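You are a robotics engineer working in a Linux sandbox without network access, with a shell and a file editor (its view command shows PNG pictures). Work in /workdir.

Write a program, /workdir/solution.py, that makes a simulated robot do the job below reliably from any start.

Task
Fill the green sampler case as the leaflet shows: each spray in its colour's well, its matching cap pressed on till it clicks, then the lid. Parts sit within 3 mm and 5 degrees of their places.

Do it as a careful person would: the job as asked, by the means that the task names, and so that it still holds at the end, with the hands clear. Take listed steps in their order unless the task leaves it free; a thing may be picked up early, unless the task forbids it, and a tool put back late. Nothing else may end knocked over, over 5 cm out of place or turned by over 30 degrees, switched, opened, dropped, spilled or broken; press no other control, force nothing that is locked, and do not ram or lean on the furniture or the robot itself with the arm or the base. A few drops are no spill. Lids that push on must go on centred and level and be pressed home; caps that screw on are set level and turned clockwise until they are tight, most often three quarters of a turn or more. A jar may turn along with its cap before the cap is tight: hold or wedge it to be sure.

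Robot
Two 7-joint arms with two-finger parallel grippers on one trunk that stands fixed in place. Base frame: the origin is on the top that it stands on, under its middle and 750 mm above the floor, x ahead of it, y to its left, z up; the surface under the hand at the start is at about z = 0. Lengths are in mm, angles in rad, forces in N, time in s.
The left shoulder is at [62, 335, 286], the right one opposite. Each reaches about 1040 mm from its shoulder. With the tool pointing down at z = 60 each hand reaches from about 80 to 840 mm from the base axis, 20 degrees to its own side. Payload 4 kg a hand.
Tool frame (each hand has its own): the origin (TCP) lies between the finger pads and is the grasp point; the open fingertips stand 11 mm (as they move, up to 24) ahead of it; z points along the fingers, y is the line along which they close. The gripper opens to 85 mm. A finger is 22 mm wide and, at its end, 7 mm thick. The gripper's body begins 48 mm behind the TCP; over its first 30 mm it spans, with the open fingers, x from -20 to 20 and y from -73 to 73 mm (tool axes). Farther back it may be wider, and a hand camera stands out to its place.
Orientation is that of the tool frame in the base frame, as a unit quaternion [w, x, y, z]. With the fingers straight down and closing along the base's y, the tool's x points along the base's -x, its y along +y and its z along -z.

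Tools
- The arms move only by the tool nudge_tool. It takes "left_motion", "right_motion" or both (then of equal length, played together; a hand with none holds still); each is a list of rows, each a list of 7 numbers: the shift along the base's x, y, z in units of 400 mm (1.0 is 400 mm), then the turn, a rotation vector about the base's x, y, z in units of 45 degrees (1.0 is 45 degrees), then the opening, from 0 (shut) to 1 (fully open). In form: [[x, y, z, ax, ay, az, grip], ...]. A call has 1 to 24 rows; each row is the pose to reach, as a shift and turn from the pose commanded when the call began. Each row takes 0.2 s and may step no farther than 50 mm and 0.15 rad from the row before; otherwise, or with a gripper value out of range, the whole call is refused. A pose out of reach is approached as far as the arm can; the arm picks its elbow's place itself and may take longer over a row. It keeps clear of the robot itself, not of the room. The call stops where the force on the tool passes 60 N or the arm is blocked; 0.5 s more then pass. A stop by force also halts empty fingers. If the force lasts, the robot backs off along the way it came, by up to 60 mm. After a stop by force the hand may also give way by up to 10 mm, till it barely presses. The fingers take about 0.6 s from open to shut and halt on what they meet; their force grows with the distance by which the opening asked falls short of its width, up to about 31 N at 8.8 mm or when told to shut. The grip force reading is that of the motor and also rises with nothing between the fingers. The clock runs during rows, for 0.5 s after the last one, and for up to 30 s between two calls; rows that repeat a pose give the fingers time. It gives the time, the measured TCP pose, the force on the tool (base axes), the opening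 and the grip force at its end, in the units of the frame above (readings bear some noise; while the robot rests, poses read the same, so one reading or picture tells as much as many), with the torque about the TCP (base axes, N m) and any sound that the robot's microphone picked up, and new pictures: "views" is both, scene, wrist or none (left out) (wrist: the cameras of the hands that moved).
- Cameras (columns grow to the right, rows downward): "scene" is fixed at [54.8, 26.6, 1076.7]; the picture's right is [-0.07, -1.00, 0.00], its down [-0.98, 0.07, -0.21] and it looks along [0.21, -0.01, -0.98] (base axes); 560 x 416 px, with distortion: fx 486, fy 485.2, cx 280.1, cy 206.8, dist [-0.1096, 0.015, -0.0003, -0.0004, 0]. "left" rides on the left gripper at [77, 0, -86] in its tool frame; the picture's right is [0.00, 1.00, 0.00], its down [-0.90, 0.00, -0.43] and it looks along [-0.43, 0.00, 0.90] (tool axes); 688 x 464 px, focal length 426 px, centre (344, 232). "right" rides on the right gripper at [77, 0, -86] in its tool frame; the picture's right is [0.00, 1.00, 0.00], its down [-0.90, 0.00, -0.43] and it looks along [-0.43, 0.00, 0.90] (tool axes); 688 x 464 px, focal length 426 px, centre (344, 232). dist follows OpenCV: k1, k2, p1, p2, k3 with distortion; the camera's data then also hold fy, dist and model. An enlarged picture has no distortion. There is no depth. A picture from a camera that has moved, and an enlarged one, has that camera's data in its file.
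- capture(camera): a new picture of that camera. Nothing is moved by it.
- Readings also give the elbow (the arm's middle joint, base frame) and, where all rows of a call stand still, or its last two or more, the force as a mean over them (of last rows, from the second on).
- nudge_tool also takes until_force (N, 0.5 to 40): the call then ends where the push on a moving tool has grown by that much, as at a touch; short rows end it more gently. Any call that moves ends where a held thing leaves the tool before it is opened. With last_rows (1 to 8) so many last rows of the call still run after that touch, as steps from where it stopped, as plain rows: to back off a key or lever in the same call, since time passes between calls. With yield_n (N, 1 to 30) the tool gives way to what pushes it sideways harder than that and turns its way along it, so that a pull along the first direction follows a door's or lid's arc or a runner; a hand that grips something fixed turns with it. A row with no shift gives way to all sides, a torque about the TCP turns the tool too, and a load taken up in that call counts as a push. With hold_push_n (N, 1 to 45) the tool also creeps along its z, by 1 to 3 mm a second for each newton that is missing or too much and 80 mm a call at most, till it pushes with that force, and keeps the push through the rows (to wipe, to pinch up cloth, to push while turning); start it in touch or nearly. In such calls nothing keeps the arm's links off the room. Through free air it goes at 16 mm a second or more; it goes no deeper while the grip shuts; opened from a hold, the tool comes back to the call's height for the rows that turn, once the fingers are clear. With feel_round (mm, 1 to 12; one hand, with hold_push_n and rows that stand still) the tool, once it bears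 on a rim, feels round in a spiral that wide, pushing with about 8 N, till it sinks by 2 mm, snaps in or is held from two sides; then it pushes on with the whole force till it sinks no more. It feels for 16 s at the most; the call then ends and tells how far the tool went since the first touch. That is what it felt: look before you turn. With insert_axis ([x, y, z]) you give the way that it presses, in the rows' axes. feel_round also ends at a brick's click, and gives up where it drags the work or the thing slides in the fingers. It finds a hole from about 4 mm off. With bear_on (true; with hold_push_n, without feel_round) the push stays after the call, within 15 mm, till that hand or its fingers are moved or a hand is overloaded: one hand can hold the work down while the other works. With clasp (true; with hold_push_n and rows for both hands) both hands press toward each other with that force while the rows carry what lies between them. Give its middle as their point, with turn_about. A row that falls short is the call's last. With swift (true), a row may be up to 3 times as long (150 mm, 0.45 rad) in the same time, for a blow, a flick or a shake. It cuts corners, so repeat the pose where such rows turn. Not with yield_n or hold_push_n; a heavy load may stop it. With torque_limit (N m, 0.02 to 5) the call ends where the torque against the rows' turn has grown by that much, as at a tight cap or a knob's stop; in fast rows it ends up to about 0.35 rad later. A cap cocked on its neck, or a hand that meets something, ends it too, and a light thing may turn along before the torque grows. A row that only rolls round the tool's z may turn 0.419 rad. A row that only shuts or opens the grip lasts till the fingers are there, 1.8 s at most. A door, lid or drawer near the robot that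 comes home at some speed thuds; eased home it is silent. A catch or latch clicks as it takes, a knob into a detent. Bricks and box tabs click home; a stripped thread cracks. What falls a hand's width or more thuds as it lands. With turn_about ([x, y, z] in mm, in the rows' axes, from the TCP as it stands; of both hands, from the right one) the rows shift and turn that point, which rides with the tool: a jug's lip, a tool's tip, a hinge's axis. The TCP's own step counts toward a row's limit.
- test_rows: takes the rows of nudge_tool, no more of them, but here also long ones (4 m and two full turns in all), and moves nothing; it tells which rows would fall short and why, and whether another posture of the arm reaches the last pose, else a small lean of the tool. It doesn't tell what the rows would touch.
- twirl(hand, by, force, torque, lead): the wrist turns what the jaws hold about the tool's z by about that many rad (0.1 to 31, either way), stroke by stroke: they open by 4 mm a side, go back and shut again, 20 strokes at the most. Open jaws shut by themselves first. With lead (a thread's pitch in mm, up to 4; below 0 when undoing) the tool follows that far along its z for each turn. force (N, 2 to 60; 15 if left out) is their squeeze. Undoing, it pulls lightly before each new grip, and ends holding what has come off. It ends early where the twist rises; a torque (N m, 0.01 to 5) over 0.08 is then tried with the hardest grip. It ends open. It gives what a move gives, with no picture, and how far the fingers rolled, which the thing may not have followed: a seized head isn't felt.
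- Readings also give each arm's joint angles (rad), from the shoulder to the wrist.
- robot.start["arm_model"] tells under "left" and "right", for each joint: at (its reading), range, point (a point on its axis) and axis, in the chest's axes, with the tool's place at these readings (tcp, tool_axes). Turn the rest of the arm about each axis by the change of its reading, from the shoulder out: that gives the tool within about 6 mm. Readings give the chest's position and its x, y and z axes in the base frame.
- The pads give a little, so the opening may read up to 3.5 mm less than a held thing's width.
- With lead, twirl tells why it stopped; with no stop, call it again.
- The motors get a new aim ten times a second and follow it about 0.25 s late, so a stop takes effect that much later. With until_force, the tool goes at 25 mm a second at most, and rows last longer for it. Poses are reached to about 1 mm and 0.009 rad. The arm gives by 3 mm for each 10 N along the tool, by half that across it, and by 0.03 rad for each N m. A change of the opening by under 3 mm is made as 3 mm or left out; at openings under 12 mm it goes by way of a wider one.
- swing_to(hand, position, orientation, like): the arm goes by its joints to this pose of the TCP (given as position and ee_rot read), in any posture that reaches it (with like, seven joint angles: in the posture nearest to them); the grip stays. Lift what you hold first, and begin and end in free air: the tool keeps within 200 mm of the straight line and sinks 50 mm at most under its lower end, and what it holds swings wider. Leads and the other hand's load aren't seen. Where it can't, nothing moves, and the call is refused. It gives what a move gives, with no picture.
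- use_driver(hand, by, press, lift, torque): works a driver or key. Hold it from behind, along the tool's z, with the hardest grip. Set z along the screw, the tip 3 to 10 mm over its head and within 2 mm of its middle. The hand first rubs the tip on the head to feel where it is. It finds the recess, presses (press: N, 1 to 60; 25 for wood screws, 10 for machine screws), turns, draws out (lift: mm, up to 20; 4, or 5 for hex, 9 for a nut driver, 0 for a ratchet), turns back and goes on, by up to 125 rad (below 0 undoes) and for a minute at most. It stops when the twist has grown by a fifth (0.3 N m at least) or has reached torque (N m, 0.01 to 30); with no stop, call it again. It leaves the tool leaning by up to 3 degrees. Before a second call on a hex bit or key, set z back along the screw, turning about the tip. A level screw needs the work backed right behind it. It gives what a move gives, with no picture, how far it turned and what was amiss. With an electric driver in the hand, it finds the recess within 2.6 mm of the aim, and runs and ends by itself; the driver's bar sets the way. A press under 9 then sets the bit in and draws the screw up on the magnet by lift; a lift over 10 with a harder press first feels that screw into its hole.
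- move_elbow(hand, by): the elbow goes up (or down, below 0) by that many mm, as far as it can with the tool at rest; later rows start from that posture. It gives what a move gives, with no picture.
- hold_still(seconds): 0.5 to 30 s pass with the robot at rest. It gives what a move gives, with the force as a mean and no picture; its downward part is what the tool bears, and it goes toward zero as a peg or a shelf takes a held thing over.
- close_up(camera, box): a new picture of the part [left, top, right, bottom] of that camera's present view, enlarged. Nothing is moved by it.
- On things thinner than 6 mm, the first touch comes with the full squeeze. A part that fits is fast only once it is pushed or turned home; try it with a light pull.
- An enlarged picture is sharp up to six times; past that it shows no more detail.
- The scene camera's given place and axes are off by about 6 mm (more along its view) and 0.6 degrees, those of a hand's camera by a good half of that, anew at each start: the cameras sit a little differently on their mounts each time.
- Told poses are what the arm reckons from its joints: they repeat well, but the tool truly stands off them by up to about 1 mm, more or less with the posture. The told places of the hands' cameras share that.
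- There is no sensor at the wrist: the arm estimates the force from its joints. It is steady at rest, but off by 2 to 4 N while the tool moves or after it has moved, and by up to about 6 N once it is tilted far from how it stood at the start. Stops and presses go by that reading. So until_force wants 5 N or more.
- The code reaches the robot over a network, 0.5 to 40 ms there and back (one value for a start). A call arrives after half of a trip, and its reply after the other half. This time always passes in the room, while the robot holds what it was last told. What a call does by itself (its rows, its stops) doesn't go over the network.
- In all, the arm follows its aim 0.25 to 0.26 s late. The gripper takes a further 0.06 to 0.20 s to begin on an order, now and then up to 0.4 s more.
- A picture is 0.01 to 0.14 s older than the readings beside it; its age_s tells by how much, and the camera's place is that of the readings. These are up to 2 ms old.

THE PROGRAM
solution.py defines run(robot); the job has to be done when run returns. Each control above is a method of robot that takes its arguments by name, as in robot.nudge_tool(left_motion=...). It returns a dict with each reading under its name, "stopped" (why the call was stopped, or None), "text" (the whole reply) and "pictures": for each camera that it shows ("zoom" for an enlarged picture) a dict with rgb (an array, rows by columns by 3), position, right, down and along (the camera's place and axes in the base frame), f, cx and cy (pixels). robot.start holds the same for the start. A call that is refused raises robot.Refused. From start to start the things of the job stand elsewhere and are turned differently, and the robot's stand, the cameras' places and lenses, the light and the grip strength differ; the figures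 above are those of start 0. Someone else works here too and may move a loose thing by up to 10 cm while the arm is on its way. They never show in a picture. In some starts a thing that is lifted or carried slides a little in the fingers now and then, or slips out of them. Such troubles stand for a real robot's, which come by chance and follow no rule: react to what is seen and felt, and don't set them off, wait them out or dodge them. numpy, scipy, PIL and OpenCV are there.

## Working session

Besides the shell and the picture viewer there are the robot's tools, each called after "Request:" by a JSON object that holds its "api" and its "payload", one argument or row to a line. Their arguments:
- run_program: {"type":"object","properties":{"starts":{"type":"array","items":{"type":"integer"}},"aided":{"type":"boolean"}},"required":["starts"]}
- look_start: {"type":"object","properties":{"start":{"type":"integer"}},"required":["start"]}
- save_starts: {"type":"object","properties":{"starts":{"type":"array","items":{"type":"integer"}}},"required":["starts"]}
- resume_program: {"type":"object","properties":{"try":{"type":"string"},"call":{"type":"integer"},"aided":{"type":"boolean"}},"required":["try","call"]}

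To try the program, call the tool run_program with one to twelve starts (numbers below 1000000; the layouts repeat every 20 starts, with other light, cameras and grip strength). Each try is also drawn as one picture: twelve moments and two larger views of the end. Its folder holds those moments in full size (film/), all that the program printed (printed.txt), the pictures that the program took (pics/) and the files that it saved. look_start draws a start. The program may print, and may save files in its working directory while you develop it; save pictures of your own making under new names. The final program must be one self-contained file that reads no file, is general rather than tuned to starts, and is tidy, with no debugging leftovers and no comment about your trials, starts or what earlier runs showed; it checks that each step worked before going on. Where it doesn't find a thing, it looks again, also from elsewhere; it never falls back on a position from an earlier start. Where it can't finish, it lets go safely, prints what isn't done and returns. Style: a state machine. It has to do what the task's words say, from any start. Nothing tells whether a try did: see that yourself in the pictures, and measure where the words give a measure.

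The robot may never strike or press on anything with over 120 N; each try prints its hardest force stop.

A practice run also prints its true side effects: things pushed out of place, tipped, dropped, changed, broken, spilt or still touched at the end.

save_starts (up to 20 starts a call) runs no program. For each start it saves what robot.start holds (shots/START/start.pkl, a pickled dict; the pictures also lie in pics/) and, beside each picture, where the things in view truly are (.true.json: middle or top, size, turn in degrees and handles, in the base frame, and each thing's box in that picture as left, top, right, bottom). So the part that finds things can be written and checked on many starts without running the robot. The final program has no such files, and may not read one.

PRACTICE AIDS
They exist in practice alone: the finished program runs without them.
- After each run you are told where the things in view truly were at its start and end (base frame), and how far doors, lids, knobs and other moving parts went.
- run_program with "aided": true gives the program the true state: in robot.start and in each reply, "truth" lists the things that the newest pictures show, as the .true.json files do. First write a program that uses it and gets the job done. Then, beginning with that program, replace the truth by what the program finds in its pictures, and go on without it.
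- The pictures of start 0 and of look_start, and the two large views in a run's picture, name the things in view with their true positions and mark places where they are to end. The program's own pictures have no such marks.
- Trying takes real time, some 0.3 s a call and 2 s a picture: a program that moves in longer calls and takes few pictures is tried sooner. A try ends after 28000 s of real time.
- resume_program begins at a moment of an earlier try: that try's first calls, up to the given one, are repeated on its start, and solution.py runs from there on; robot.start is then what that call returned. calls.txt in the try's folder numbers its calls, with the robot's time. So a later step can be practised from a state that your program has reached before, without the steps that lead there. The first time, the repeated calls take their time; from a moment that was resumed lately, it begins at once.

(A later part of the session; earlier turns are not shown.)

```bash
cd /workdir; cat src/a_base.py src/b_parts.py src/c_fit.py
```

```text
"""Fills the sampler case: insert, five sprays, five caps, lid.

Lengths are in mm. A pose is a 4 x 4 matrix. The hand cameras are calibrated on
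their own fingers; every part is measured by fitting its edges to the pictures.
"""
import copy
import itertools

import cv2
import numpy as np
from scipy.spatial.transform import Rotation

# --------------------------------------------------------------------------- geometry

X, Y, Z = np.eye(3)
inv = np.linalg.inv
norm = np.linalg.norm


def unit(v):
    return v / np.maximum(norm(v, axis=-1, keepdims=True), 1e-9)


def pose(rotation=np.eye(3), position=(0, 0, 0)):
    result = np.eye(4)
    result[:3, :3], result[:3, 3] = rotation, position
    return result


def shift(x=0.0, y=0.0, z=0.0):
    return pose(position=(x, y, z))


def turn(axis, degrees):
    return pose(Rotation.from_rotvec(np.radians(degrees) * np.asarray(axis, float)).as_matrix())


def twist(six):
    return pose(Rotation.from_rotvec(six[3:]).as_matrix(), six[:3])


def apply(frame, points):
    return np.asarray(points, float) @ frame[:3, :3].T + frame[:3, 3]


def rotvec(rotation):
    return Rotation.from_matrix(rotation).as_rotvec()


def untwist(frame):
    return np.r_[frame[:3, 3], rotvec(frame[:3, :3])]


def nudged(frame, six):
    """A frame shifted along and turned about its parent's axes, the turn being about its own origin."""
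    return pose(Rotation.from_rotvec(six[3:]).as_matrix() @ frame[:3, :3], frame[:3, 3] + six[:3])


def difference(start, end):
    """The nudge that leads from one frame to another."""
    return np.r_[end[:3, 3] - start[:3, 3], rotvec(end[:3, :3] @ start[:3, :3].T)]


def adjoint(frame):
    """Turns a twist given in a frame into the same twist in its parent."""
    rotation = frame[:3, :3]
    return np.block([[rotation, np.cross(frame[:3, 3], rotation.T).T], [np.zeros((3, 3)), rotation]])


def moved(frame, by):
    return shift(*by) @ frame


def heading(frame):
    """The direction of a frame's x axis about the vertical, in degrees."""
    return np.degrees(np.arctan2(frame[1, 0], frame[0, 0]))


def level(position, yaw):
    return shift(*position) @ turn(Z, yaw)


def along(position, axis, hint=Z):
    """A frame with its z along the axis and its x as near to the hint as can be."""
    z = unit(np.asarray(axis, float))
    if abs(z @ hint) > 0.99:
        hint = X if abs(z[0]) < 0.7 else Y
    y = unit(np.cross(z, hint))
    return pose(np.c_[np.cross(y, z), y, z], position)


def angle(a, b):
    return np.degrees(np.arccos(np.clip(unit(a) @ unit(b), -1, 1)))


def grid(*ranges):
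    return np.array(list(itertools.product(*ranges)), float)


# --------------------------------------------------------------------------- the hand and solids

NOMINAL_MOUNT = shift(77.0, 0.0, -85.6) @ turn(Y, -25.48) @ turn(Z, 90)
DOWN = turn(Y, 180)
OPEN = 85.0

COLOURS = ("yellow", "pink", "purple", "blue", "orange")


def fingertip(gap):
    """How far the fingertips stand ahead of the TCP."""
    return 11.4 + 54.0 * (np.sqrt(1 - ((gap / 2 - 5.1) / 57.15) ** 2) - 0.755)


def hand_hulls(gap):
    """Corner points of the convex pieces of both fingers, in the tool frame."""
    tip, y = fingertip(gap), gap / 2
    pad = [(x, y + t, z) for t in (0, 7) for x, z in
           ((11, tip - 38), (11, tip - 3), (10, tip - 1), (8, tip), (-8, tip), (-10, tip - 1), (-11, tip - 3), (-11, tip - 38))]
    back = [(x, y + t, tip + z) for x in (-7.5, 7.5) for t, z in ((7, -5), (11, -5), (14, -12), (15, -42), (0, -42))]
    links = [(x, b, c) for x in (-16, 16) for b, c in
             ((y + 1, tip - 42), (y + 27, tip - 42), (66 + gap / 11, -70), (66 + gap / 11, -92), (6, -92))]
    return [np.array(piece, float) * (1, s, 1) for piece in (pad, back, links) for s in (1, -1)]


def hand_balls(gap):
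    """The hand as balls (x, y, z, radius) in the tool frame; fine ones at the fingertips."""
    tip, y = fingertip(gap), gap / 2
    rim = [(x, tip - 1) for x in (-7.5, -4, 0, 4, 7.5)] + [(x, tip - z) for x, z in ((-9.3, 1.7), (9.3, 1.7))]
    rim += [(x, tip - z) for x in (-10, 10) for z in (3.5, 7, 11, 15, 20, 25, 31, 37)]
    balls = [(x, y + t, z, 1.0) for x, z in rim for t in (1, 3.5, 6)]
    balls += [(x, y + 4, tip - z, 4.0) for x in (-4, 4) for z in (6, 14, 22, 30)]
    balls += [(x, y + 10, tip - z, 4.0) for x in (-4, 4) for z in (10, 16, 22, 28, 34)]
    for s in np.linspace(0, 1, 5):
        balls += [(x, (y + 18) * (1 - s) + (57 + gap / 11) * s, (tip - 49) * (1 - s) - 78 * s, 9.0) for x in (-7, 7)]
        balls += [(x, (y + 8) * (1 - s) + 14 * s, (tip - 46) * (1 - s) - 78 * s, 8.0) for x in (-12, 12)]
    balls += [(0, 14, -68, 20), (0, 28, -90, 22), (-42, 8, -101, 16), (-42, 8, -116, 16), (86, 6, -104, 19),
              (55, 0, -120, 10), (66, 28, -158, 21), (66, 0, -158, 21)]
    balls = np.array(balls, float)
    wrist = [(0, 0, -z, 41) for z in (122, 150, 180, 210, 240)] + [(0, 0, -z, 52) for z in (275, 310)]
    return np.vstack([balls, balls * (1, -1, 1, 1), wrist])


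class Solid:
    """A box or a cylinder about the middle of a frame, for keeping clear of."""

    def __init__(self, frame, size, round_=False):
        self.frame, self.half, self.round = frame, np.asarray(size, float) / 2, round_

    def distance(self, points):
        local = np.abs((points - self.frame[:3, 3]) @ self.frame[:3, :3])
        if self.round:
            over = np.stack([np.hypot(local[..., 0], local[..., 1]), local[..., 2]], -1) - self.half[1:]
        else:
            over = local - self.half
        return norm(np.maximum(over, 0), axis=-1) + np.minimum(over.max(-1), 0)

    def corners(self):
        if self.round:
            ring = np.linspace(0, 2 * np.pi, 24, endpoint=False)
            local = np.array([(np.cos(a), np.sin(a), z) for a in ring for z in (-1, 1)])
        else:
            local = grid((-1, 1), (-1, 1), (-1, 1))
        return apply(self.frame, local * self.half)

    def balls(self):
        radius = min(self.half.min(), 8.0)
        spans = [np.linspace(radius - h, h - radius, 1 + int(np.ceil(2 * (h - radius) / 12))) for h in self.half]
        points = apply(self.frame, grid(*spans))
        return np.c_[points, np.full(len(points), radius)]


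def clearance(balls, frames, solids):
    """For each frame, the least distance of the balls, given in that frame, from the solids."""
    frames = np.reshape(frames, (-1, 4, 4))
    points = balls[:, :3] @ frames[:, :3, :3].transpose(0, 2, 1) + frames[:, None, :3, 3]
    least = np.full(len(frames), 60.0)
    middle = balls[:, :3].mean(0)
    spread = norm(balls[:, :3] - middle, axis=1).max() + balls[:, 3].max()
    centres = frames[:, :3, :3] @ middle + frames[:, :3, 3]
    for solid in solids:
        near = solid.distance(centres) - spread < least
        if near.any():
            least[near] = np.minimum(least[near], (solid.distance(points[near]) - balls[:, 3]).min(1))
    return least


TABLE = Solid(shift(0, 0, -100), (4000, 4000, 200))
FIXTURES = [Solid(shift(830, 0, 500), (200, 4000, 2000)),       # the wall behind the table
            Solid(shift(0, 0, 550), (110, 110, 1100), True),    # the trunk
            Solid(shift(0, 0, 115), (200, 70, 60)),
            Solid(shift(60, 330, 170), (98, 98, 340), True),    # the bases of the arms
            Solid(shift(60, -330, 170), (98, 98, 340), True)]


# --------------------------------------------------------------------------- pictures and edge fitting

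# What marks an edge or a probe: one of the five colours (0 to 4), or one of these.
GREEN, GOLD, WOOD, LIGHT, ANY = range(5, 10)
HUES = ((54, 12, 0.5), (340, 22, 0.24), (272, 24, 0.28), (224, 18, 0.38), (18, 11, 0.55))  # middle, reach, saturation


def ramp(value, low, high):
    return np.clip((value - low) / (high - low), 0, 1)


def tints(rgb):
    """For each pixel, how much it has of each mark from the first colour to LIGHT."""
    hue, saturation, value = np.moveaxis(cv2.cvtColor(np.float32(rgb / 255), cv2.COLOR_RGB2HSV), -1, 0)

    def within(middle, reach, least):
        off = np.abs((hue - middle + 180) % 360 - 180)
        return ramp(off, reach + 2, reach - 2) * ramp(saturation, least - 0.07, least + 0.07) * ramp(value, 0.04, 0.1)

    red, green, blue = np.moveaxis(rgb, -1, 0)
    greenness = (green - np.maximum(red, 0.9 * blue)) / (green + red + 20)
    return np.stack([within(*colour) for colour in HUES] + [
        ramp(greenness + 0.08 * ramp(value, 0.3, 0.0), 0.01, 0.05) * ramp(value, 0.6, 0.45), within(37, 8, 0.55),
        ramp((red - blue) / (red + 20), 0.1, 0.45), value], -1)


def told_camera(picture):
    u, _, vt = np.linalg.svd(np.c_[picture["right"], picture["down"], picture["along"]])
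    return pose(u @ vt, picture["position"])


class View:
    """A picture with its calibrated camera and the pixels that the hand hides."""

    def __init__(self, picture, told_mount, mount):
        self.tool = told_camera(picture) @ inv(told_mount)
        self.remount(mount)
        self.rgb = np.asarray(picture["rgb"], np.float32)
        self.size = np.array(self.rgb.shape[1::-1])
        self.f = picture["f"]
        self.centre = np.array([picture["cx"], picture["cy"]]) - 0.5
        self.hidden = np.zeros(self.rgb.shape[:2], np.uint8)
        self.tints = tints(cv2.GaussianBlur(self.rgb, (0, 0), 0.8))

    def remount(self, mount):
        self.mount, self.camera = mount, self.tool @ mount

    @property
    def eye(self):
        return self.camera[:3, 3]

    def from_tool(self):
        """The same picture, seen in the frame of the tool."""
        view = copy.copy(self)
        view.camera = self.mount
        return view

    def local(self, points):
        return (np.asarray(points, float) - self.eye) @ self.camera[:3, :3]

    def project(self, points):
        local = self.local(points)
        return self.f * local[..., :2] / np.maximum(local[..., 2:], 5.0) + self.centre

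    def ray(self, pixels):
        flat = (np.asarray(pixels, float) - self.centre) / self.f
        return unit(np.concatenate([flat, np.ones_like(flat[..., :1])], -1) @ self.camera[:3, :3].T)

    def at_height(self, pixels, z):
        ray = self.ray(pixels)
        return self.eye + ray * (z - self.eye[2]) / np.minimum(ray[..., 2:], -0.02)

    def pixel_size(self, point):
        return max(self.local(point)[2], 5.0) / self.f

    def shows(self, pixels, border=2):
        inside = np.all((pixels >= border) & (pixels <= self.size - 1 - border), -1)
        index = np.clip(np.round(pixels), 0, self.size - 1).astype(int)
        return inside & (self.hidden[index[..., 1], index[..., 0]] == 0)

    def read(self, image, pixels):
        index = np.clip(np.round(pixels), 0, self.size - 1).astype(int)
        return image[index[..., 1], index[..., 0]]

    def outline(self, points):
        """The pixels that the hull of these points covers."""
        mask = np.zeros_like(self.hidden)
        pixels = np.clip(self.project(points), -2e4, 2e4).astype(np.float32)
        cv2.fillConvexPoly(mask, np.round(cv2.convexHull(pixels)).astype(np.int32), 1)
        return mask

    def steep(self, degrees=42):
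        """The same picture without the parts that look across the table, where things hide each other."""
        view = copy.copy(self)
        pixels = np.stack(np.meshgrid(*map(np.arange, self.size)), -1)
        view.hidden = self.hidden | (self.ray(pixels)[..., 2] > -np.cos(np.radians(degrees)))
        return view

    def without(self, *solids):
        """The same picture with the hulls of these point sets hidden as well."""
        view = copy.copy(self)
        for points in solids:
            view.hidden = view.hidden | self.outline(points)
        return view


def segment(start, end, side, mark, spacing=2.0):
    """Samples of a straight edge: point, tangent, a way to the edge's marked side, mark."""
    start, end = np.asarray(start, float), np.asarray(end, float)
    count = max(2, int(norm(end - start) / spacing))
    points = start + (np.arange(count)[:, None] + 0.5) / count * (end - start)
    return np.c_[points, np.tile(np.r_[unit(end - start), side, mark], (count, 1))]


def rectangle(middle, half_x, half_y, outward, mark, trim=1.5, spacing=2.0):
    middle = np.asarray(middle, float)
    sides = [(X, half_x, Y, half_y), (Y, half_y, X, half_x)]
    return np.vstack([segment(middle + s * a * u - (b - trim) * v, middle + s * a * u + (b - trim) * v,
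                              outward * s * u, mark, spacing) for u, a, v, b in sides for s in (1, -1)])


def profiles(view, pixels, normals, offsets):
    """The colours across each edge, averaged a little along it."""
    tangents = normals[:, ::-1] * (1, -1)
    line = pixels[:, None] + offsets[None, :, None] * normals[:, None]
    return np.mean([cv2.remap(view.rgb, (line + s * tangents[:, None]).astype(np.float32), None,
                              cv2.INTER_LINEAR, borderMode=cv2.BORDER_REPLICATE) for s in (-1.5, 0, 1.5)], 0)


def find_edges(view, pixels, normals, marks, reach):
    """For each sample, how far along its normal the edge lies, and how strong it is."""
    step, pad = 0.5, 6
    count = int(np.ceil(reach / step)) + 1
    offsets = step * np.arange(-count - pad, count + pad + 1)
    rgb = cv2.GaussianBlur(profiles(view, pixels, normals, offsets), (7, 1), 1.2)

    def rise(values, over):
        return values[:, pad + over:len(offsets) - pad + over] - values[:, pad - over:-pad - over]

    grey = rgb.mean(2)
    tinted = np.take_along_axis(tints(rgb), np.minimum(marks, LIGHT)[:, None, None], 2)[..., 0]
    score = norm(rise(rgb, 2), axis=2) / 1.7
    score = np.where(marks[:, None] < LIGHT, score * ramp(rise(tinted, pad), 0.1, 0.5), score)
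    score = np.where(marks[:, None] == LIGHT, rise(grey, 2), score) / (grey.mean(1, keepdims=True) + 25)
    offsets = offsets[pad:-pad]
    left, middle, right = score[:, :-2], score[:, 1:-1], score[:, 2:]
    peaks = middle * ((middle >= left) & (middle > right))
    best = np.argmax(peaks * np.exp(-0.7 * (offsets[1:-1] / reach) ** 2), 1)
    rows = np.arange(len(best))
    a, b, c = left[rows, best], middle[rows, best], right[rows, best]
    fine = np.clip(0.5 * (a - c) / np.minimum(a - 2 * b + c, -1e-6), -0.5, 0.5)
    return offsets[1:-1][best] + step * fine, peaks[rows, best]


def match(shape, frame, view, reach):
    """Offsets (mm) from the shape's edges to those in the picture, and how a nudge of it changes them."""
    edges = shape(apply(inv(frame), view.eye))
    points = apply(frame, edges[:, :3])
    pixels = view.project(points)
    tangents = view.project(apply(frame, edges[:, :3] + 0.1 * edges[:, 3:6])) - pixels
    normals = unit(tangents[:, ::-1] * (1, -1))
    side = view.project(apply(frame, edges[:, :3] + 0.1 * edges[:, 6:9])) - pixels
    normals *= np.where((normals * side).sum(1) < 0, -1, 1)[:, None]
    local = view.local(points)
    scale = np.maximum(local[:, 2], 5.0) / view.f
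    seen = view.shows(pixels + 2 * normals) & view.shows(pixels - 2 * normals) & (local[:, 2] > 20)
    seen &= norm(tangents, axis=1) * scale > 0.02
    if not seen.any():
        return np.zeros((0, 9))
    edges, pixels, normals, local, scale = (a[seen] for a in (edges, pixels, normals, local, scale))
    offset, strength = find_edges(view, pixels, normals, edges[:, 9].astype(int), max(reach / np.median(scale), 2.0))
    push = np.c_[normals, -(normals * local[:, :2]).sum(1) / local[:, 2]] @ view.camera[:3, :3].T
    weight = np.clip((strength - 0.02) / 0.06, 0, 1)
    return np.c_[push, np.cross(edges[:, :3] @ frame[:3, :3].T, push), offset * scale, weight, scale]


def settle(jacobian, data, reach, spread, away):
    """The robust least-squares step for matched edges, and the share of them that it explains."""
    offset, weight, scale = data[:, 6:9].T
    stiffness = np.diag(1 / np.asarray(spread) ** 2)
    noise = np.maximum(reach / 6, 0.4 * scale)
    step = np.zeros(len(spread))
    for widen in (4, 2, 1.5, 1, 1):
        rest = (offset - jacobian @ step) / (widen * noise)
        weighted = jacobian.T * weight / (1 + rest ** 2) ** 2 / noise ** 2 * min(1.0, 60 / len(data))
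        step = np.linalg.solve(weighted @ jacobian + stiffness, weighted @ offset - stiffness @ away)
    close = np.abs(offset - jacobian @ step) < np.maximum(0.3, 1.2 * scale)
    return step, float(np.mean(close & (weight > 0.3)))


def fit(shape, frame, views, slack, reaches):
    """Moves a shape onto its edges in the views.

    slack says how far it may be off (mm along and degrees about the views' axes), reaches how
    far the edges are sought in each round. Returns the pose, the share of the visible
    edge that was found, and the number of samples that were visible.
    """
    start, share, count = frame, 0.0, 0
    for reach in reaches:
        data = np.vstack([match(shape, frame, view, reach) for view in views])
        if len(data) < 8:
            return frame, 0.0, len(data)
        step, share = settle(data[:, :6], data, reach, np.r_[slack[:3], np.radians(slack[3:])], difference(start, frame))
        frame, count = nudged(frame, step), len(data)
    return frame, share, count


def probe(probes, frames, views):
    """For each frame, how well probes (point, normal, mark, weight) agree with the views.

    It is the share of the positive probes that show their mark, less that of the negative ones.
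    """
    marks, weights = probes[:, 6].astype(int), probes[:, 7]
    turned = frames[:, :3, :3].transpose(0, 2, 1)
    points, normals = probes[:, :3] @ turned + frames[:, None, :3, 3], probes[:, 3:6] @ turned
    found, seen = np.zeros((2,) + points.shape[:2])
    for view in views:
        pixels = view.project(points)
        shown = view.shows(pixels) & ((normals * unit(view.eye - points)).sum(-1) >= 0.2 * norm(probes[:, 3:6], axis=1))
        index = np.clip(np.round(pixels), 0, view.size - 1).astype(int)
        found += shown * view.tints[index[..., 1], index[..., 0], marks]
        seen += shown
    plus, minus = np.maximum(weights, 0), np.maximum(-weights, 0)
    doubt = 0.1 * plus.sum()
    return found @ plus / (seen @ plus + doubt) - (found @ minus + doubt / 2) / (seen @ minus + doubt)


def peaks(frames, scores, apart, count):
    """The best frames that lie apart from each other."""
    chosen = []
    while len(chosen) < count and len(scores) and scores.max() > 0:
        best = frames[np.argmax(scores)]
        chosen.append(best)
        scores = np.where(norm(frames[:, :3, 3] - best[:3, 3], axis=1) < apart, 0, scores)
    return chosen


def arranged(places, attitudes):
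    """All frames with one of the places and one of the attitudes."""
    frames = np.tile(np.array(attitudes), (len(places), 1, 1, 1))
    frames[..., :3, 3] += np.reshape(places, (-1, 1, 3))
    return frames.reshape(-1, 4, 4)
```

```bash
cd /workdir; cat src/d_see.py src/d_things.py
```

```text
# --------------------------------------------------------------------------- the cameras on their fingers


def finger_edges(_eye):
    """The edges of the two open pads, in the tool frame."""
    return np.vstack([edge for s in (1, -1) for edge in (
        segment((-10.4, s * 42.6, -12), (-10.4, s * 42.6, 6), -X, LIGHT, 1),
        segment((-7, s * 42.6, 11.7), (7, s * 42.6, 11.7), Z, LIGHT, 1),
        segment((10.45, s * 43.2, 9.8), (10.45, s * 49, 9.8), Z, ANY, 0.7),
        segment((11.45, s * 44.15, -25), (11.45, s * 44.15, 6), s * Y, LIGHT, 1),
        segment((11.45, s * 49.24, -25), (11.45, s * 49.24, -2), -s * Y, LIGHT, 1),
        segment((11.45, s * 44.8, -25.65), (11.45, s * 49, -25.65), Z, ANY, 0.5))])


def camera_mount(views):
    """Where a camera truly sits on its hand, from pictures with open fingers; None if unsure."""
    views = [view.from_tool() for view in views]
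    for view in views:
        view.hidden = np.zeros_like(view.hidden)
    grey = cv2.GaussianBlur(np.mean([np.log(view.rgb.mean(2) + 20) for view in views], 0), (0, 0), 2.0)
    edges = finger_edges(None)
    edges = edges[edges[:, 9] == LIGHT][::3]
    view, best = views[0], np.zeros(3)
    for spread, step in ((np.array([9, 9, 24]), 1.5), (np.array([2, 2, 3]), 0.5)):
        shifts = best + grid(*(np.arange(-s, s + 0.1, step) for s in spread))
        tried = edges[:, :3] + (shifts @ view.mount[:3, :3].T)[:, None]
        bright, dark = (view.read(grey, view.project(tried + s * edges[:, 6:9])) for s in (1.2, -1.2))
        best = shifts[np.argmax(np.clip(bright - dark, -0.3, 0.3).mean(1))]
    seen, share, _ = fit(finger_edges, shift(*(view.mount[:3, :3] @ best)), views, (9, 9, 9, 0.5, 0.5, 0.5),
                         (1.5, 1, 0.6, 0.6))
    return inv(seen) @ view.mount if share > 0.7 else None



def sharpen_mount(views, board):
    """A better camera place, from the fingers and the board's rim together."""
    first, frame = views[0].mount, board.frame
    bare = [view.from_tool() for view in views]
    spread = np.r_[3, 3, 3, np.radians((0.5, 0.5, 0.5)), 5, 5, 0.5, np.radians((0.03, 0.03, 1))]
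    for reach in (4, 3, 2, 1.5, 1, 1):
        data, jacobian = [], []
        for view, close in zip(views, bare):
            close.camera, close.hidden = view.mount, np.zeros_like(view.hidden)
            fingers, wood = match(finger_edges, np.eye(4), close, 0.6), match(board.edges, frame, view, reach)
            data += [fingers, wood]
            jacobian += [np.c_[-fingers[:, :6], np.zeros((len(fingers), 6))],
                         np.c_[-wood[:, :6] @ adjoint(moved(view.tool, -frame[:3, 3])), wood[:, :6]]]
        away = np.r_[untwist(views[0].mount @ inv(first)), difference(board.frame, frame)]
        step, _ = settle(np.vstack(jacobian), np.vstack(data), reach, spread, away)
        mount, frame = twist(step[:6]) @ views[0].mount, nudged(frame, step[6:])
        for view in views:
            view.remount(mount)
    return views[0].mount


# --------------------------------------------------------------------------- the things of the job


E1=0
def probes_at(points, mark, weight, normals=(0, 0, 0)):
    points = np.reshape(points, (-1, 3))
    return np.c_[points, np.broadcast_to(normals, points.shape), np.tile((mark, weight), (len(points), 1))]


def circle(count):
    turns = np.arange(count) * 2 * np.pi / count
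    return np.c_[np.cos(turns), np.sin(turns), np.zeros(count)]


def box_outline(size, eye):
    """The edges of a box that stand against the background."""
    half, edges = size / 2, []
    for i, j, k in ((0, 1, 2), (1, 2, 0), (2, 0, 1)):
        for a, b in grid((-1, 1), (-1, 1)):
            if (a * eye[j] > half[j]) != (b * eye[k] > half[k]):
                middle, run = half * (a * np.eye(3)[j] + b * np.eye(3)[k]), (half[i] - 1.5) * np.eye(3)[i]
                edges.append(segment(middle - run, middle + run, -unit(middle), ANY, 3.0))
    return np.vstack(edges)


def flanks(radius, low, high, eye, mark):
    """The two lines along which a cylinder about z stands against the background."""
    bearing, spread = np.arctan2(eye[1], eye[0]), np.arccos(min(1.0, radius / max(norm(eye[:2]), 1e-6)))
    outs = [np.array([np.cos(a), np.sin(a), 0]) for a in (bearing - spread, bearing + spread)]
    edges = np.vstack([segment(radius * out + low * Z, radius * out + high * Z, -out, mark, 0.8) for out in outs])
    return edges if spread > 0.9 else edges[:0]


def arc(radius, z, eye, side, mark, *faces):
    """The part of a circle about z where each face (radial, axial, least cosine) turns to the eye."""
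    outs = circle(int(7 * radius))
    points = radius * outs + z * Z
    sight, keep = unit(eye - points), np.ones(len(outs), bool)
    for radial, axial, least in faces:
        keep &= (unit(radial * outs + axial * Z) * sight).sum(1) > least
    return np.c_[points, np.cross(Z, outs), side[0] * outs + side[1] * Z, np.full(len(outs), mark)][keep]


def rim(radius, z, eye, mark, face, other):
    """The part of the corner between two faces of a round thing that stands against the background."""
    side = -unit(np.add(face, other))
    return np.vstack([arc(radius, z, eye, side, mark, (*a, 0.0), (-b[0], -b[1], 0.0))
                      for a, b in ((face, other), (other, face))])


class Thing:
    """Something on the table: its looks, its bulk and where it was last seen.

    The frame is at its middle. Coarse probes find it; its edges then give the exact pose.
    """

    name, size, round = "", np.zeros(3), False
    mark, step, yaws = GREEN, 8.0, range(0, 180, 9)
    slack, reaches, restarts = (6, 6, 1, 1, 1, 4), (8, 5, 3, 2, 1), ()

    def __init__(self):
        self.frame = None

    @property
    def place(self):
        return self.frame[:3, 3]

    def solid(self, frame=None):
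        return Solid(self.frame if frame is None else frame, self.size, self.round)

    def solids(self):
        return [self.solid()]

    def spots(self, views, z):
        """The places at a height that show this thing's mark in some view."""
        found = [view.at_height(np.argwhere((view.tints[..., self.mark] > 0.5) & (view.hidden == 0))[::2, ::-1], z)
                 for view in views]
        cells = np.unique(np.round(np.vstack(found)[:, :2] / self.step), axis=0) * self.step
        cells = cells[np.all((cells > (30, -430)) & (cells < (730, 620)), 1)]
        return np.c_[cells, np.zeros(len(cells))]

    def resting(self, views, board, attitudes, height):
        """Frames in these attitudes, that high over the board or the table, where the views suggest."""
        places = []
        for floor in (0, Board.TOP):
            spots = self.spots(views, floor + height)
            places.append(spots[board.floor(spots, (-3, 3)[floor > 0]) == floor] + (floor + height) * Z)
        return arranged(np.vstack(places), attitudes)

    def guesses(self, views, board):
        """Families of frames to try, each with the merit that one of them has to reach."""
        return [(self.resting(views, board, [turn(Z, yaw) for yaw in self.yaws], self.size[2] / 2), E1)]

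    def refine(self, frame, views):
        """The pose near this one that suits the views best, and how well it does."""
        first = fit(self.edges, frame, views, self.slack, self.reaches)
        again = [fit(self.edges, first[0] @ shift(*by), views, self.slack, self.reaches[2:]) for by in self.restarts]
        frame, share, seen = max([first] + again, key=lambda result: result[1])
        return frame, (share + probe(self.probes, frame[None], views)[0]) * (seen >= 25)

    def find(self, views, board):
        """The pose that suits the views best and how well it does; or None and 0."""
        nudges = grid(*[np.linspace(-self.step, self.step, 5)] * 2, (0,))
        best = None, 0.0
        for frames, enough in self.guesses(views, board):
            scores = [probe(self.probes, frames[i:i + 2000], views) for i in range(0, len(frames), 2000)]
            for guess in peaks(frames, np.concatenate([[]] + scores), self.size.min(), 2):
                near = arranged(nudges + guess[:3, 3], [turn(Z, a * self.yaws.step) @ pose(guess[:3, :3])
                                                        for a in np.linspace(-0.6, 0.6, 5)])
                frame, merit = self.refine(near[np.argmax(probe(self.probes, near, views))], views)
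                if merit > max(best[1], enough):
                    best = frame, merit
        return best


class Board(Thing):
    """The grey board with its wooden rim; x runs from its left end to its right."""

    TOP = 9.0
    name, size, yaws = "board", np.array([680.0, 265.0, TOP]), range(-102, -77, 2)
    slack = (6, 6, 0.3, 0.05, 0.05, 1)
    probes = np.vstack([probes_at(rectangle(4.5 * Z, 336 - inset, 128.5 - inset, 1, ANY, 12, 40)[:, :3], WOOD, weight)
                        for inset, weight in ((0, 1), (10, -0.5))])

    def guesses(self, views, board):
        places = grid(np.arange(220, 400, 6), np.arange(-70, 140, 7), (4.5,))
        return [(arranged(places, [turn(Z, yaw) for yaw in self.yaws]), 0.8)]

    def edges(self, _eye):
        return rectangle(4.5 * Z, 332, 124.5, 1, WOOD, spacing=6)

    def floor(self, points, margin=0.0):
        """The height of what lies under these points."""
        local = np.abs(apply(inv(self.frame), points)[..., :2])
        return self.TOP * np.all(local <= self.size[:2] / 2 + margin, -1)


class Leaflet(Thing):
    """The sheet that leans back on its stand; the frame is at the middle of its foot, x to the back."""

    SHEET = turn(Y, 27)
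    name, size, yaws, step = "leaflet", np.array([12.0, 420.0, 297.0]), range(-12, 13, 3), 10.0
    slack = (8, 8, 0.3, 0.1, 0.5, 2)
    probes = np.vstack([probes_at(apply(turn(Y, 27), grid((0,), ys, zs)), GREEN, weight) for ys, zs, weight in (
        ((-185, -130, -70), (58, 80), 1), ((-35, 20, 85), (55, 90), 1), ((120, 185), (65, 78), 1),
        ((-185, -130, -70), (38, 101), -1), ((-205, -53, 101, 206), (60, 80), -1), ((-150, -50, 50, 150), (8, -12), -1))])

    def guesses(self, views, board):
        places = grid(np.arange(400, 600, 6), np.arange(-180, 200, 8), (0,))
        return [(arranged(places, [turn(Z, yaw) for yaw in self.yaws]), 1.0)]

    def edges(self, _eye):
        up = self.SHEET[:3, 2]
        return np.vstack([segment(-208 * Y, 208 * Y, up, LIGHT, 6)] + [
            segment(210 * s * Y, 210 * s * Y + 200 * up, -s * Y, ANY, 6) for s in (1, -1)])

    def solid(self, frame=None):
        return Solid(self.frame @ self.SHEET @ shift(4, 0, 148.5), self.size + (0, 8, 4))

    def solids(self):
        return [self.solid()] + [Solid(self.frame @ shift(x, 0, z / 2), (2 * (195 - x), 428, z))
                                 for x, z in ((115, 75), (135, 150), (160, 240))]


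class Case(Thing):
    name, size = "case", np.array([178.0, 50.0, 32.0])
    restarts = ((4, 0), (-4, 0), (0, 3), (0, -3))
    probes = np.vstack([probes_at(grid((-82, -40, 0, 40, 82), (-18, 18), (-14, 16)), GREEN, 1),
                        probes_at(grid((-80, -30, 30, 80), (-33, 33), (-16, 16)), GREEN, -1),
                        probes_at(grid((-97, 97), (-15, 15), (-16, 16)), GREEN, -1)])

    def edges(self, eye):
        return box_outline(self.size, eye)

    def rim_edges(self, _eye):
        return np.vstack([rectangle(16 * Z, 89 - wall, 25 - wall, 1, ANY) for wall in (0, 3)])


class Lid(Thing):
    name, size = "lid", np.array([178.0, 50.0, 70.0])
    slack, restarts = (6, 6, 2, 4, 4, 4), ((7.5, 0), (-7.5, 0), (15, 0), (-15, 0), (0, 7), (0, -7))
    probes = np.vstack([probes_at(grid((-70, -35, 0, 35, 70), (-9, 9), (35,)), GREEN, 1),
                        probes_at(grid((-82, -50, 50, 82), (-18, 18), (-33,)), GREEN, 1),
                        probes_at(grid((-80, -30, 30, 80), (-33, 33), (-35, 35)), GREEN, -1),
                        probes_at(grid((-97, 97), (-15, 15), (-35, 35)), GREEN, -1)])

    def top_edges(self, _eye):
        """Both sides of the gold line."""
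        return np.vstack([rectangle(35 * Z, 81.35 + 0.7 * s, 18 + 0.7 * s, -s, LIGHT, 2.5) for s in (1, -1)])

    def edges(self, eye):
        return np.vstack([box_outline(self.size, eye), self.top_edges(eye)])


class Insert(Thing):
    """The foam block; x runs from the yellow well to the orange one."""

    PITCH, WELL_FLOOR = 32.0, -3.0
    name, size, mark, step, yaws = "insert", np.array([171.0, 43.0, 46.0]), 2, 4.0, range(0, 360, 6)
    slack, reaches = (4, 4, 2, 5, 5, 3), (5, 4, 3, 2, 1, 1)
    probes = np.vstack([probes_at(grid((32 * (i - 2) - 6, 32 * (i - 2) + 6), (-15, 15), (23,)), i, 1) for i in range(5)])

    def guesses(self, views, board):
        spots = self.spots(views, 54) + 31 * Z
        return [(arranged(spots, [turn(Z, yaw) @ shift(y=15) for yaw in self.yaws]), E1)]

    def edges(self, _eye):
        return np.vstack([rectangle((self.PITCH * (i - 2), y, 23), 11.03, 3.72, -1, i, 1.2, 1.5)
                          for i in range(5) for y in (15.13, -15.13)])

    def seat(self, mark):
        """The pose of a spray in its well."""
        return self.frame @ shift(self.PITCH * (mark - 2), 0, self.WELL_FLOOR + 35)


class Spray(Thing):
    """z runs from its foot to its head."""

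    BANDS = ((-20.0, -3.4), (8.0, 15.0))
    size, round, step, yaws = np.array([16.0, 16.0, 70.0]), True, 3.0, range(0, 360, 10)
    slack, reaches = (3, 3, 0.5, 0.5, 0.5, 4), (2, 1.5, 1, 0.6)

    def __init__(self, mark):
        super().__init__()
        self.mark, self.name = mark, f"{COLOURS[mark]} spray"
        outs = circle(10)
        self.probes = np.vstack(
            [probes_at(8 * outs + z * Z, mark, weight, outs) for z, weight in ((-15, 1), (-8, 1), (11.5, 1), (2.3, -1))]
            + [probes_at(5.8 * outs + 22 * Z, GOLD, 0.5, outs), probes_at(35 * Z, mark, -4),
               probes_at(12 * outs - 8 * Z, mark, -0.3)])

    def guesses(self, views, board):
        standing = arranged(self.spots(views, Board.TOP + 25) + (Board.TOP + 35) * Z, [np.eye(4)])
        lying = self.resting(views, board, [turn(Z, yaw) @ turn(Y, 90) @ shift(z=12) for yaw in self.yaws], 8)
        return [(standing, E1), (lying, 1.05)]

    def edges(self, eye):
        side = (1, 0, 0.25)
        edges = [flanks(5.85, 18, 25.5, eye, GOLD), flanks(5, 27, 33.5, eye, ANY), rim(5, 34.2, eye, ANY, (1, 0), (1, 1)),
                 rim(4.2, 35, eye, ANY, (1, 1), (0, 1)), arc(5.85, 17, eye, (0, 1), GOLD, side)]
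        for low, high in self.BANDS:
            edges += [flanks(8, low + 0.5, high - 0.5, eye, self.mark), arc(8, low, eye, (0, 1), self.mark, side),
                      arc(8, high, eye, (0, -1), self.mark, side)]
        return np.vstack(edges)

    def crown(self):
        """The pose of its cap when that is on."""
        return self.frame @ shift(z=28)


class Cap(Thing):
    """z runs from its open end to its closed one."""

    size, round, step, yaws = np.array([17.0, 17.0, 22.0]), True, 2.5, range(0, 180, 15)
    slack, reaches = (3, 3, 0.3, 0.3, 0.3, 10), (3, 2, 1.5, 1, 0.6)

    def __init__(self, mark):
        super().__init__()
        self.mark, self.name = mark, f"{COLOURS[mark]} cap"
        outs = circle(6)
        self.probes = np.vstack([probes_at(r * outs + z * s * Z, mark, weight) for s in (1, -1)
                                 for r, z, weight in ((6.5, 9, 1), (11.5, 7, -1), (5, 14, -1))])

    def guesses(self, views, board):
        lying = self.resting(views, board, [turn(Z, yaw) @ turn(Y, 90) for yaw in self.yaws], 8.5)
        return [(lying, E1), (self.resting(views, board, [np.eye(4)], 11), E1)]

    def edges(self, eye):
        return np.vstack([flanks(8.5, -10.5, 9.5, eye, self.mark), rim(8.5, -11, eye, self.mark, (0, -1), (1, 0)),
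                          rim(8.5, 10, eye, self.mark, (1, 0), (1, 1)), rim(7.5, 11, eye, self.mark, (1, 1), (0, 1))])

    def bore_edges(self, eye):
        return arc(6.15, -11, eye, (1, 0), ANY, (0, -1, 0.1))
```

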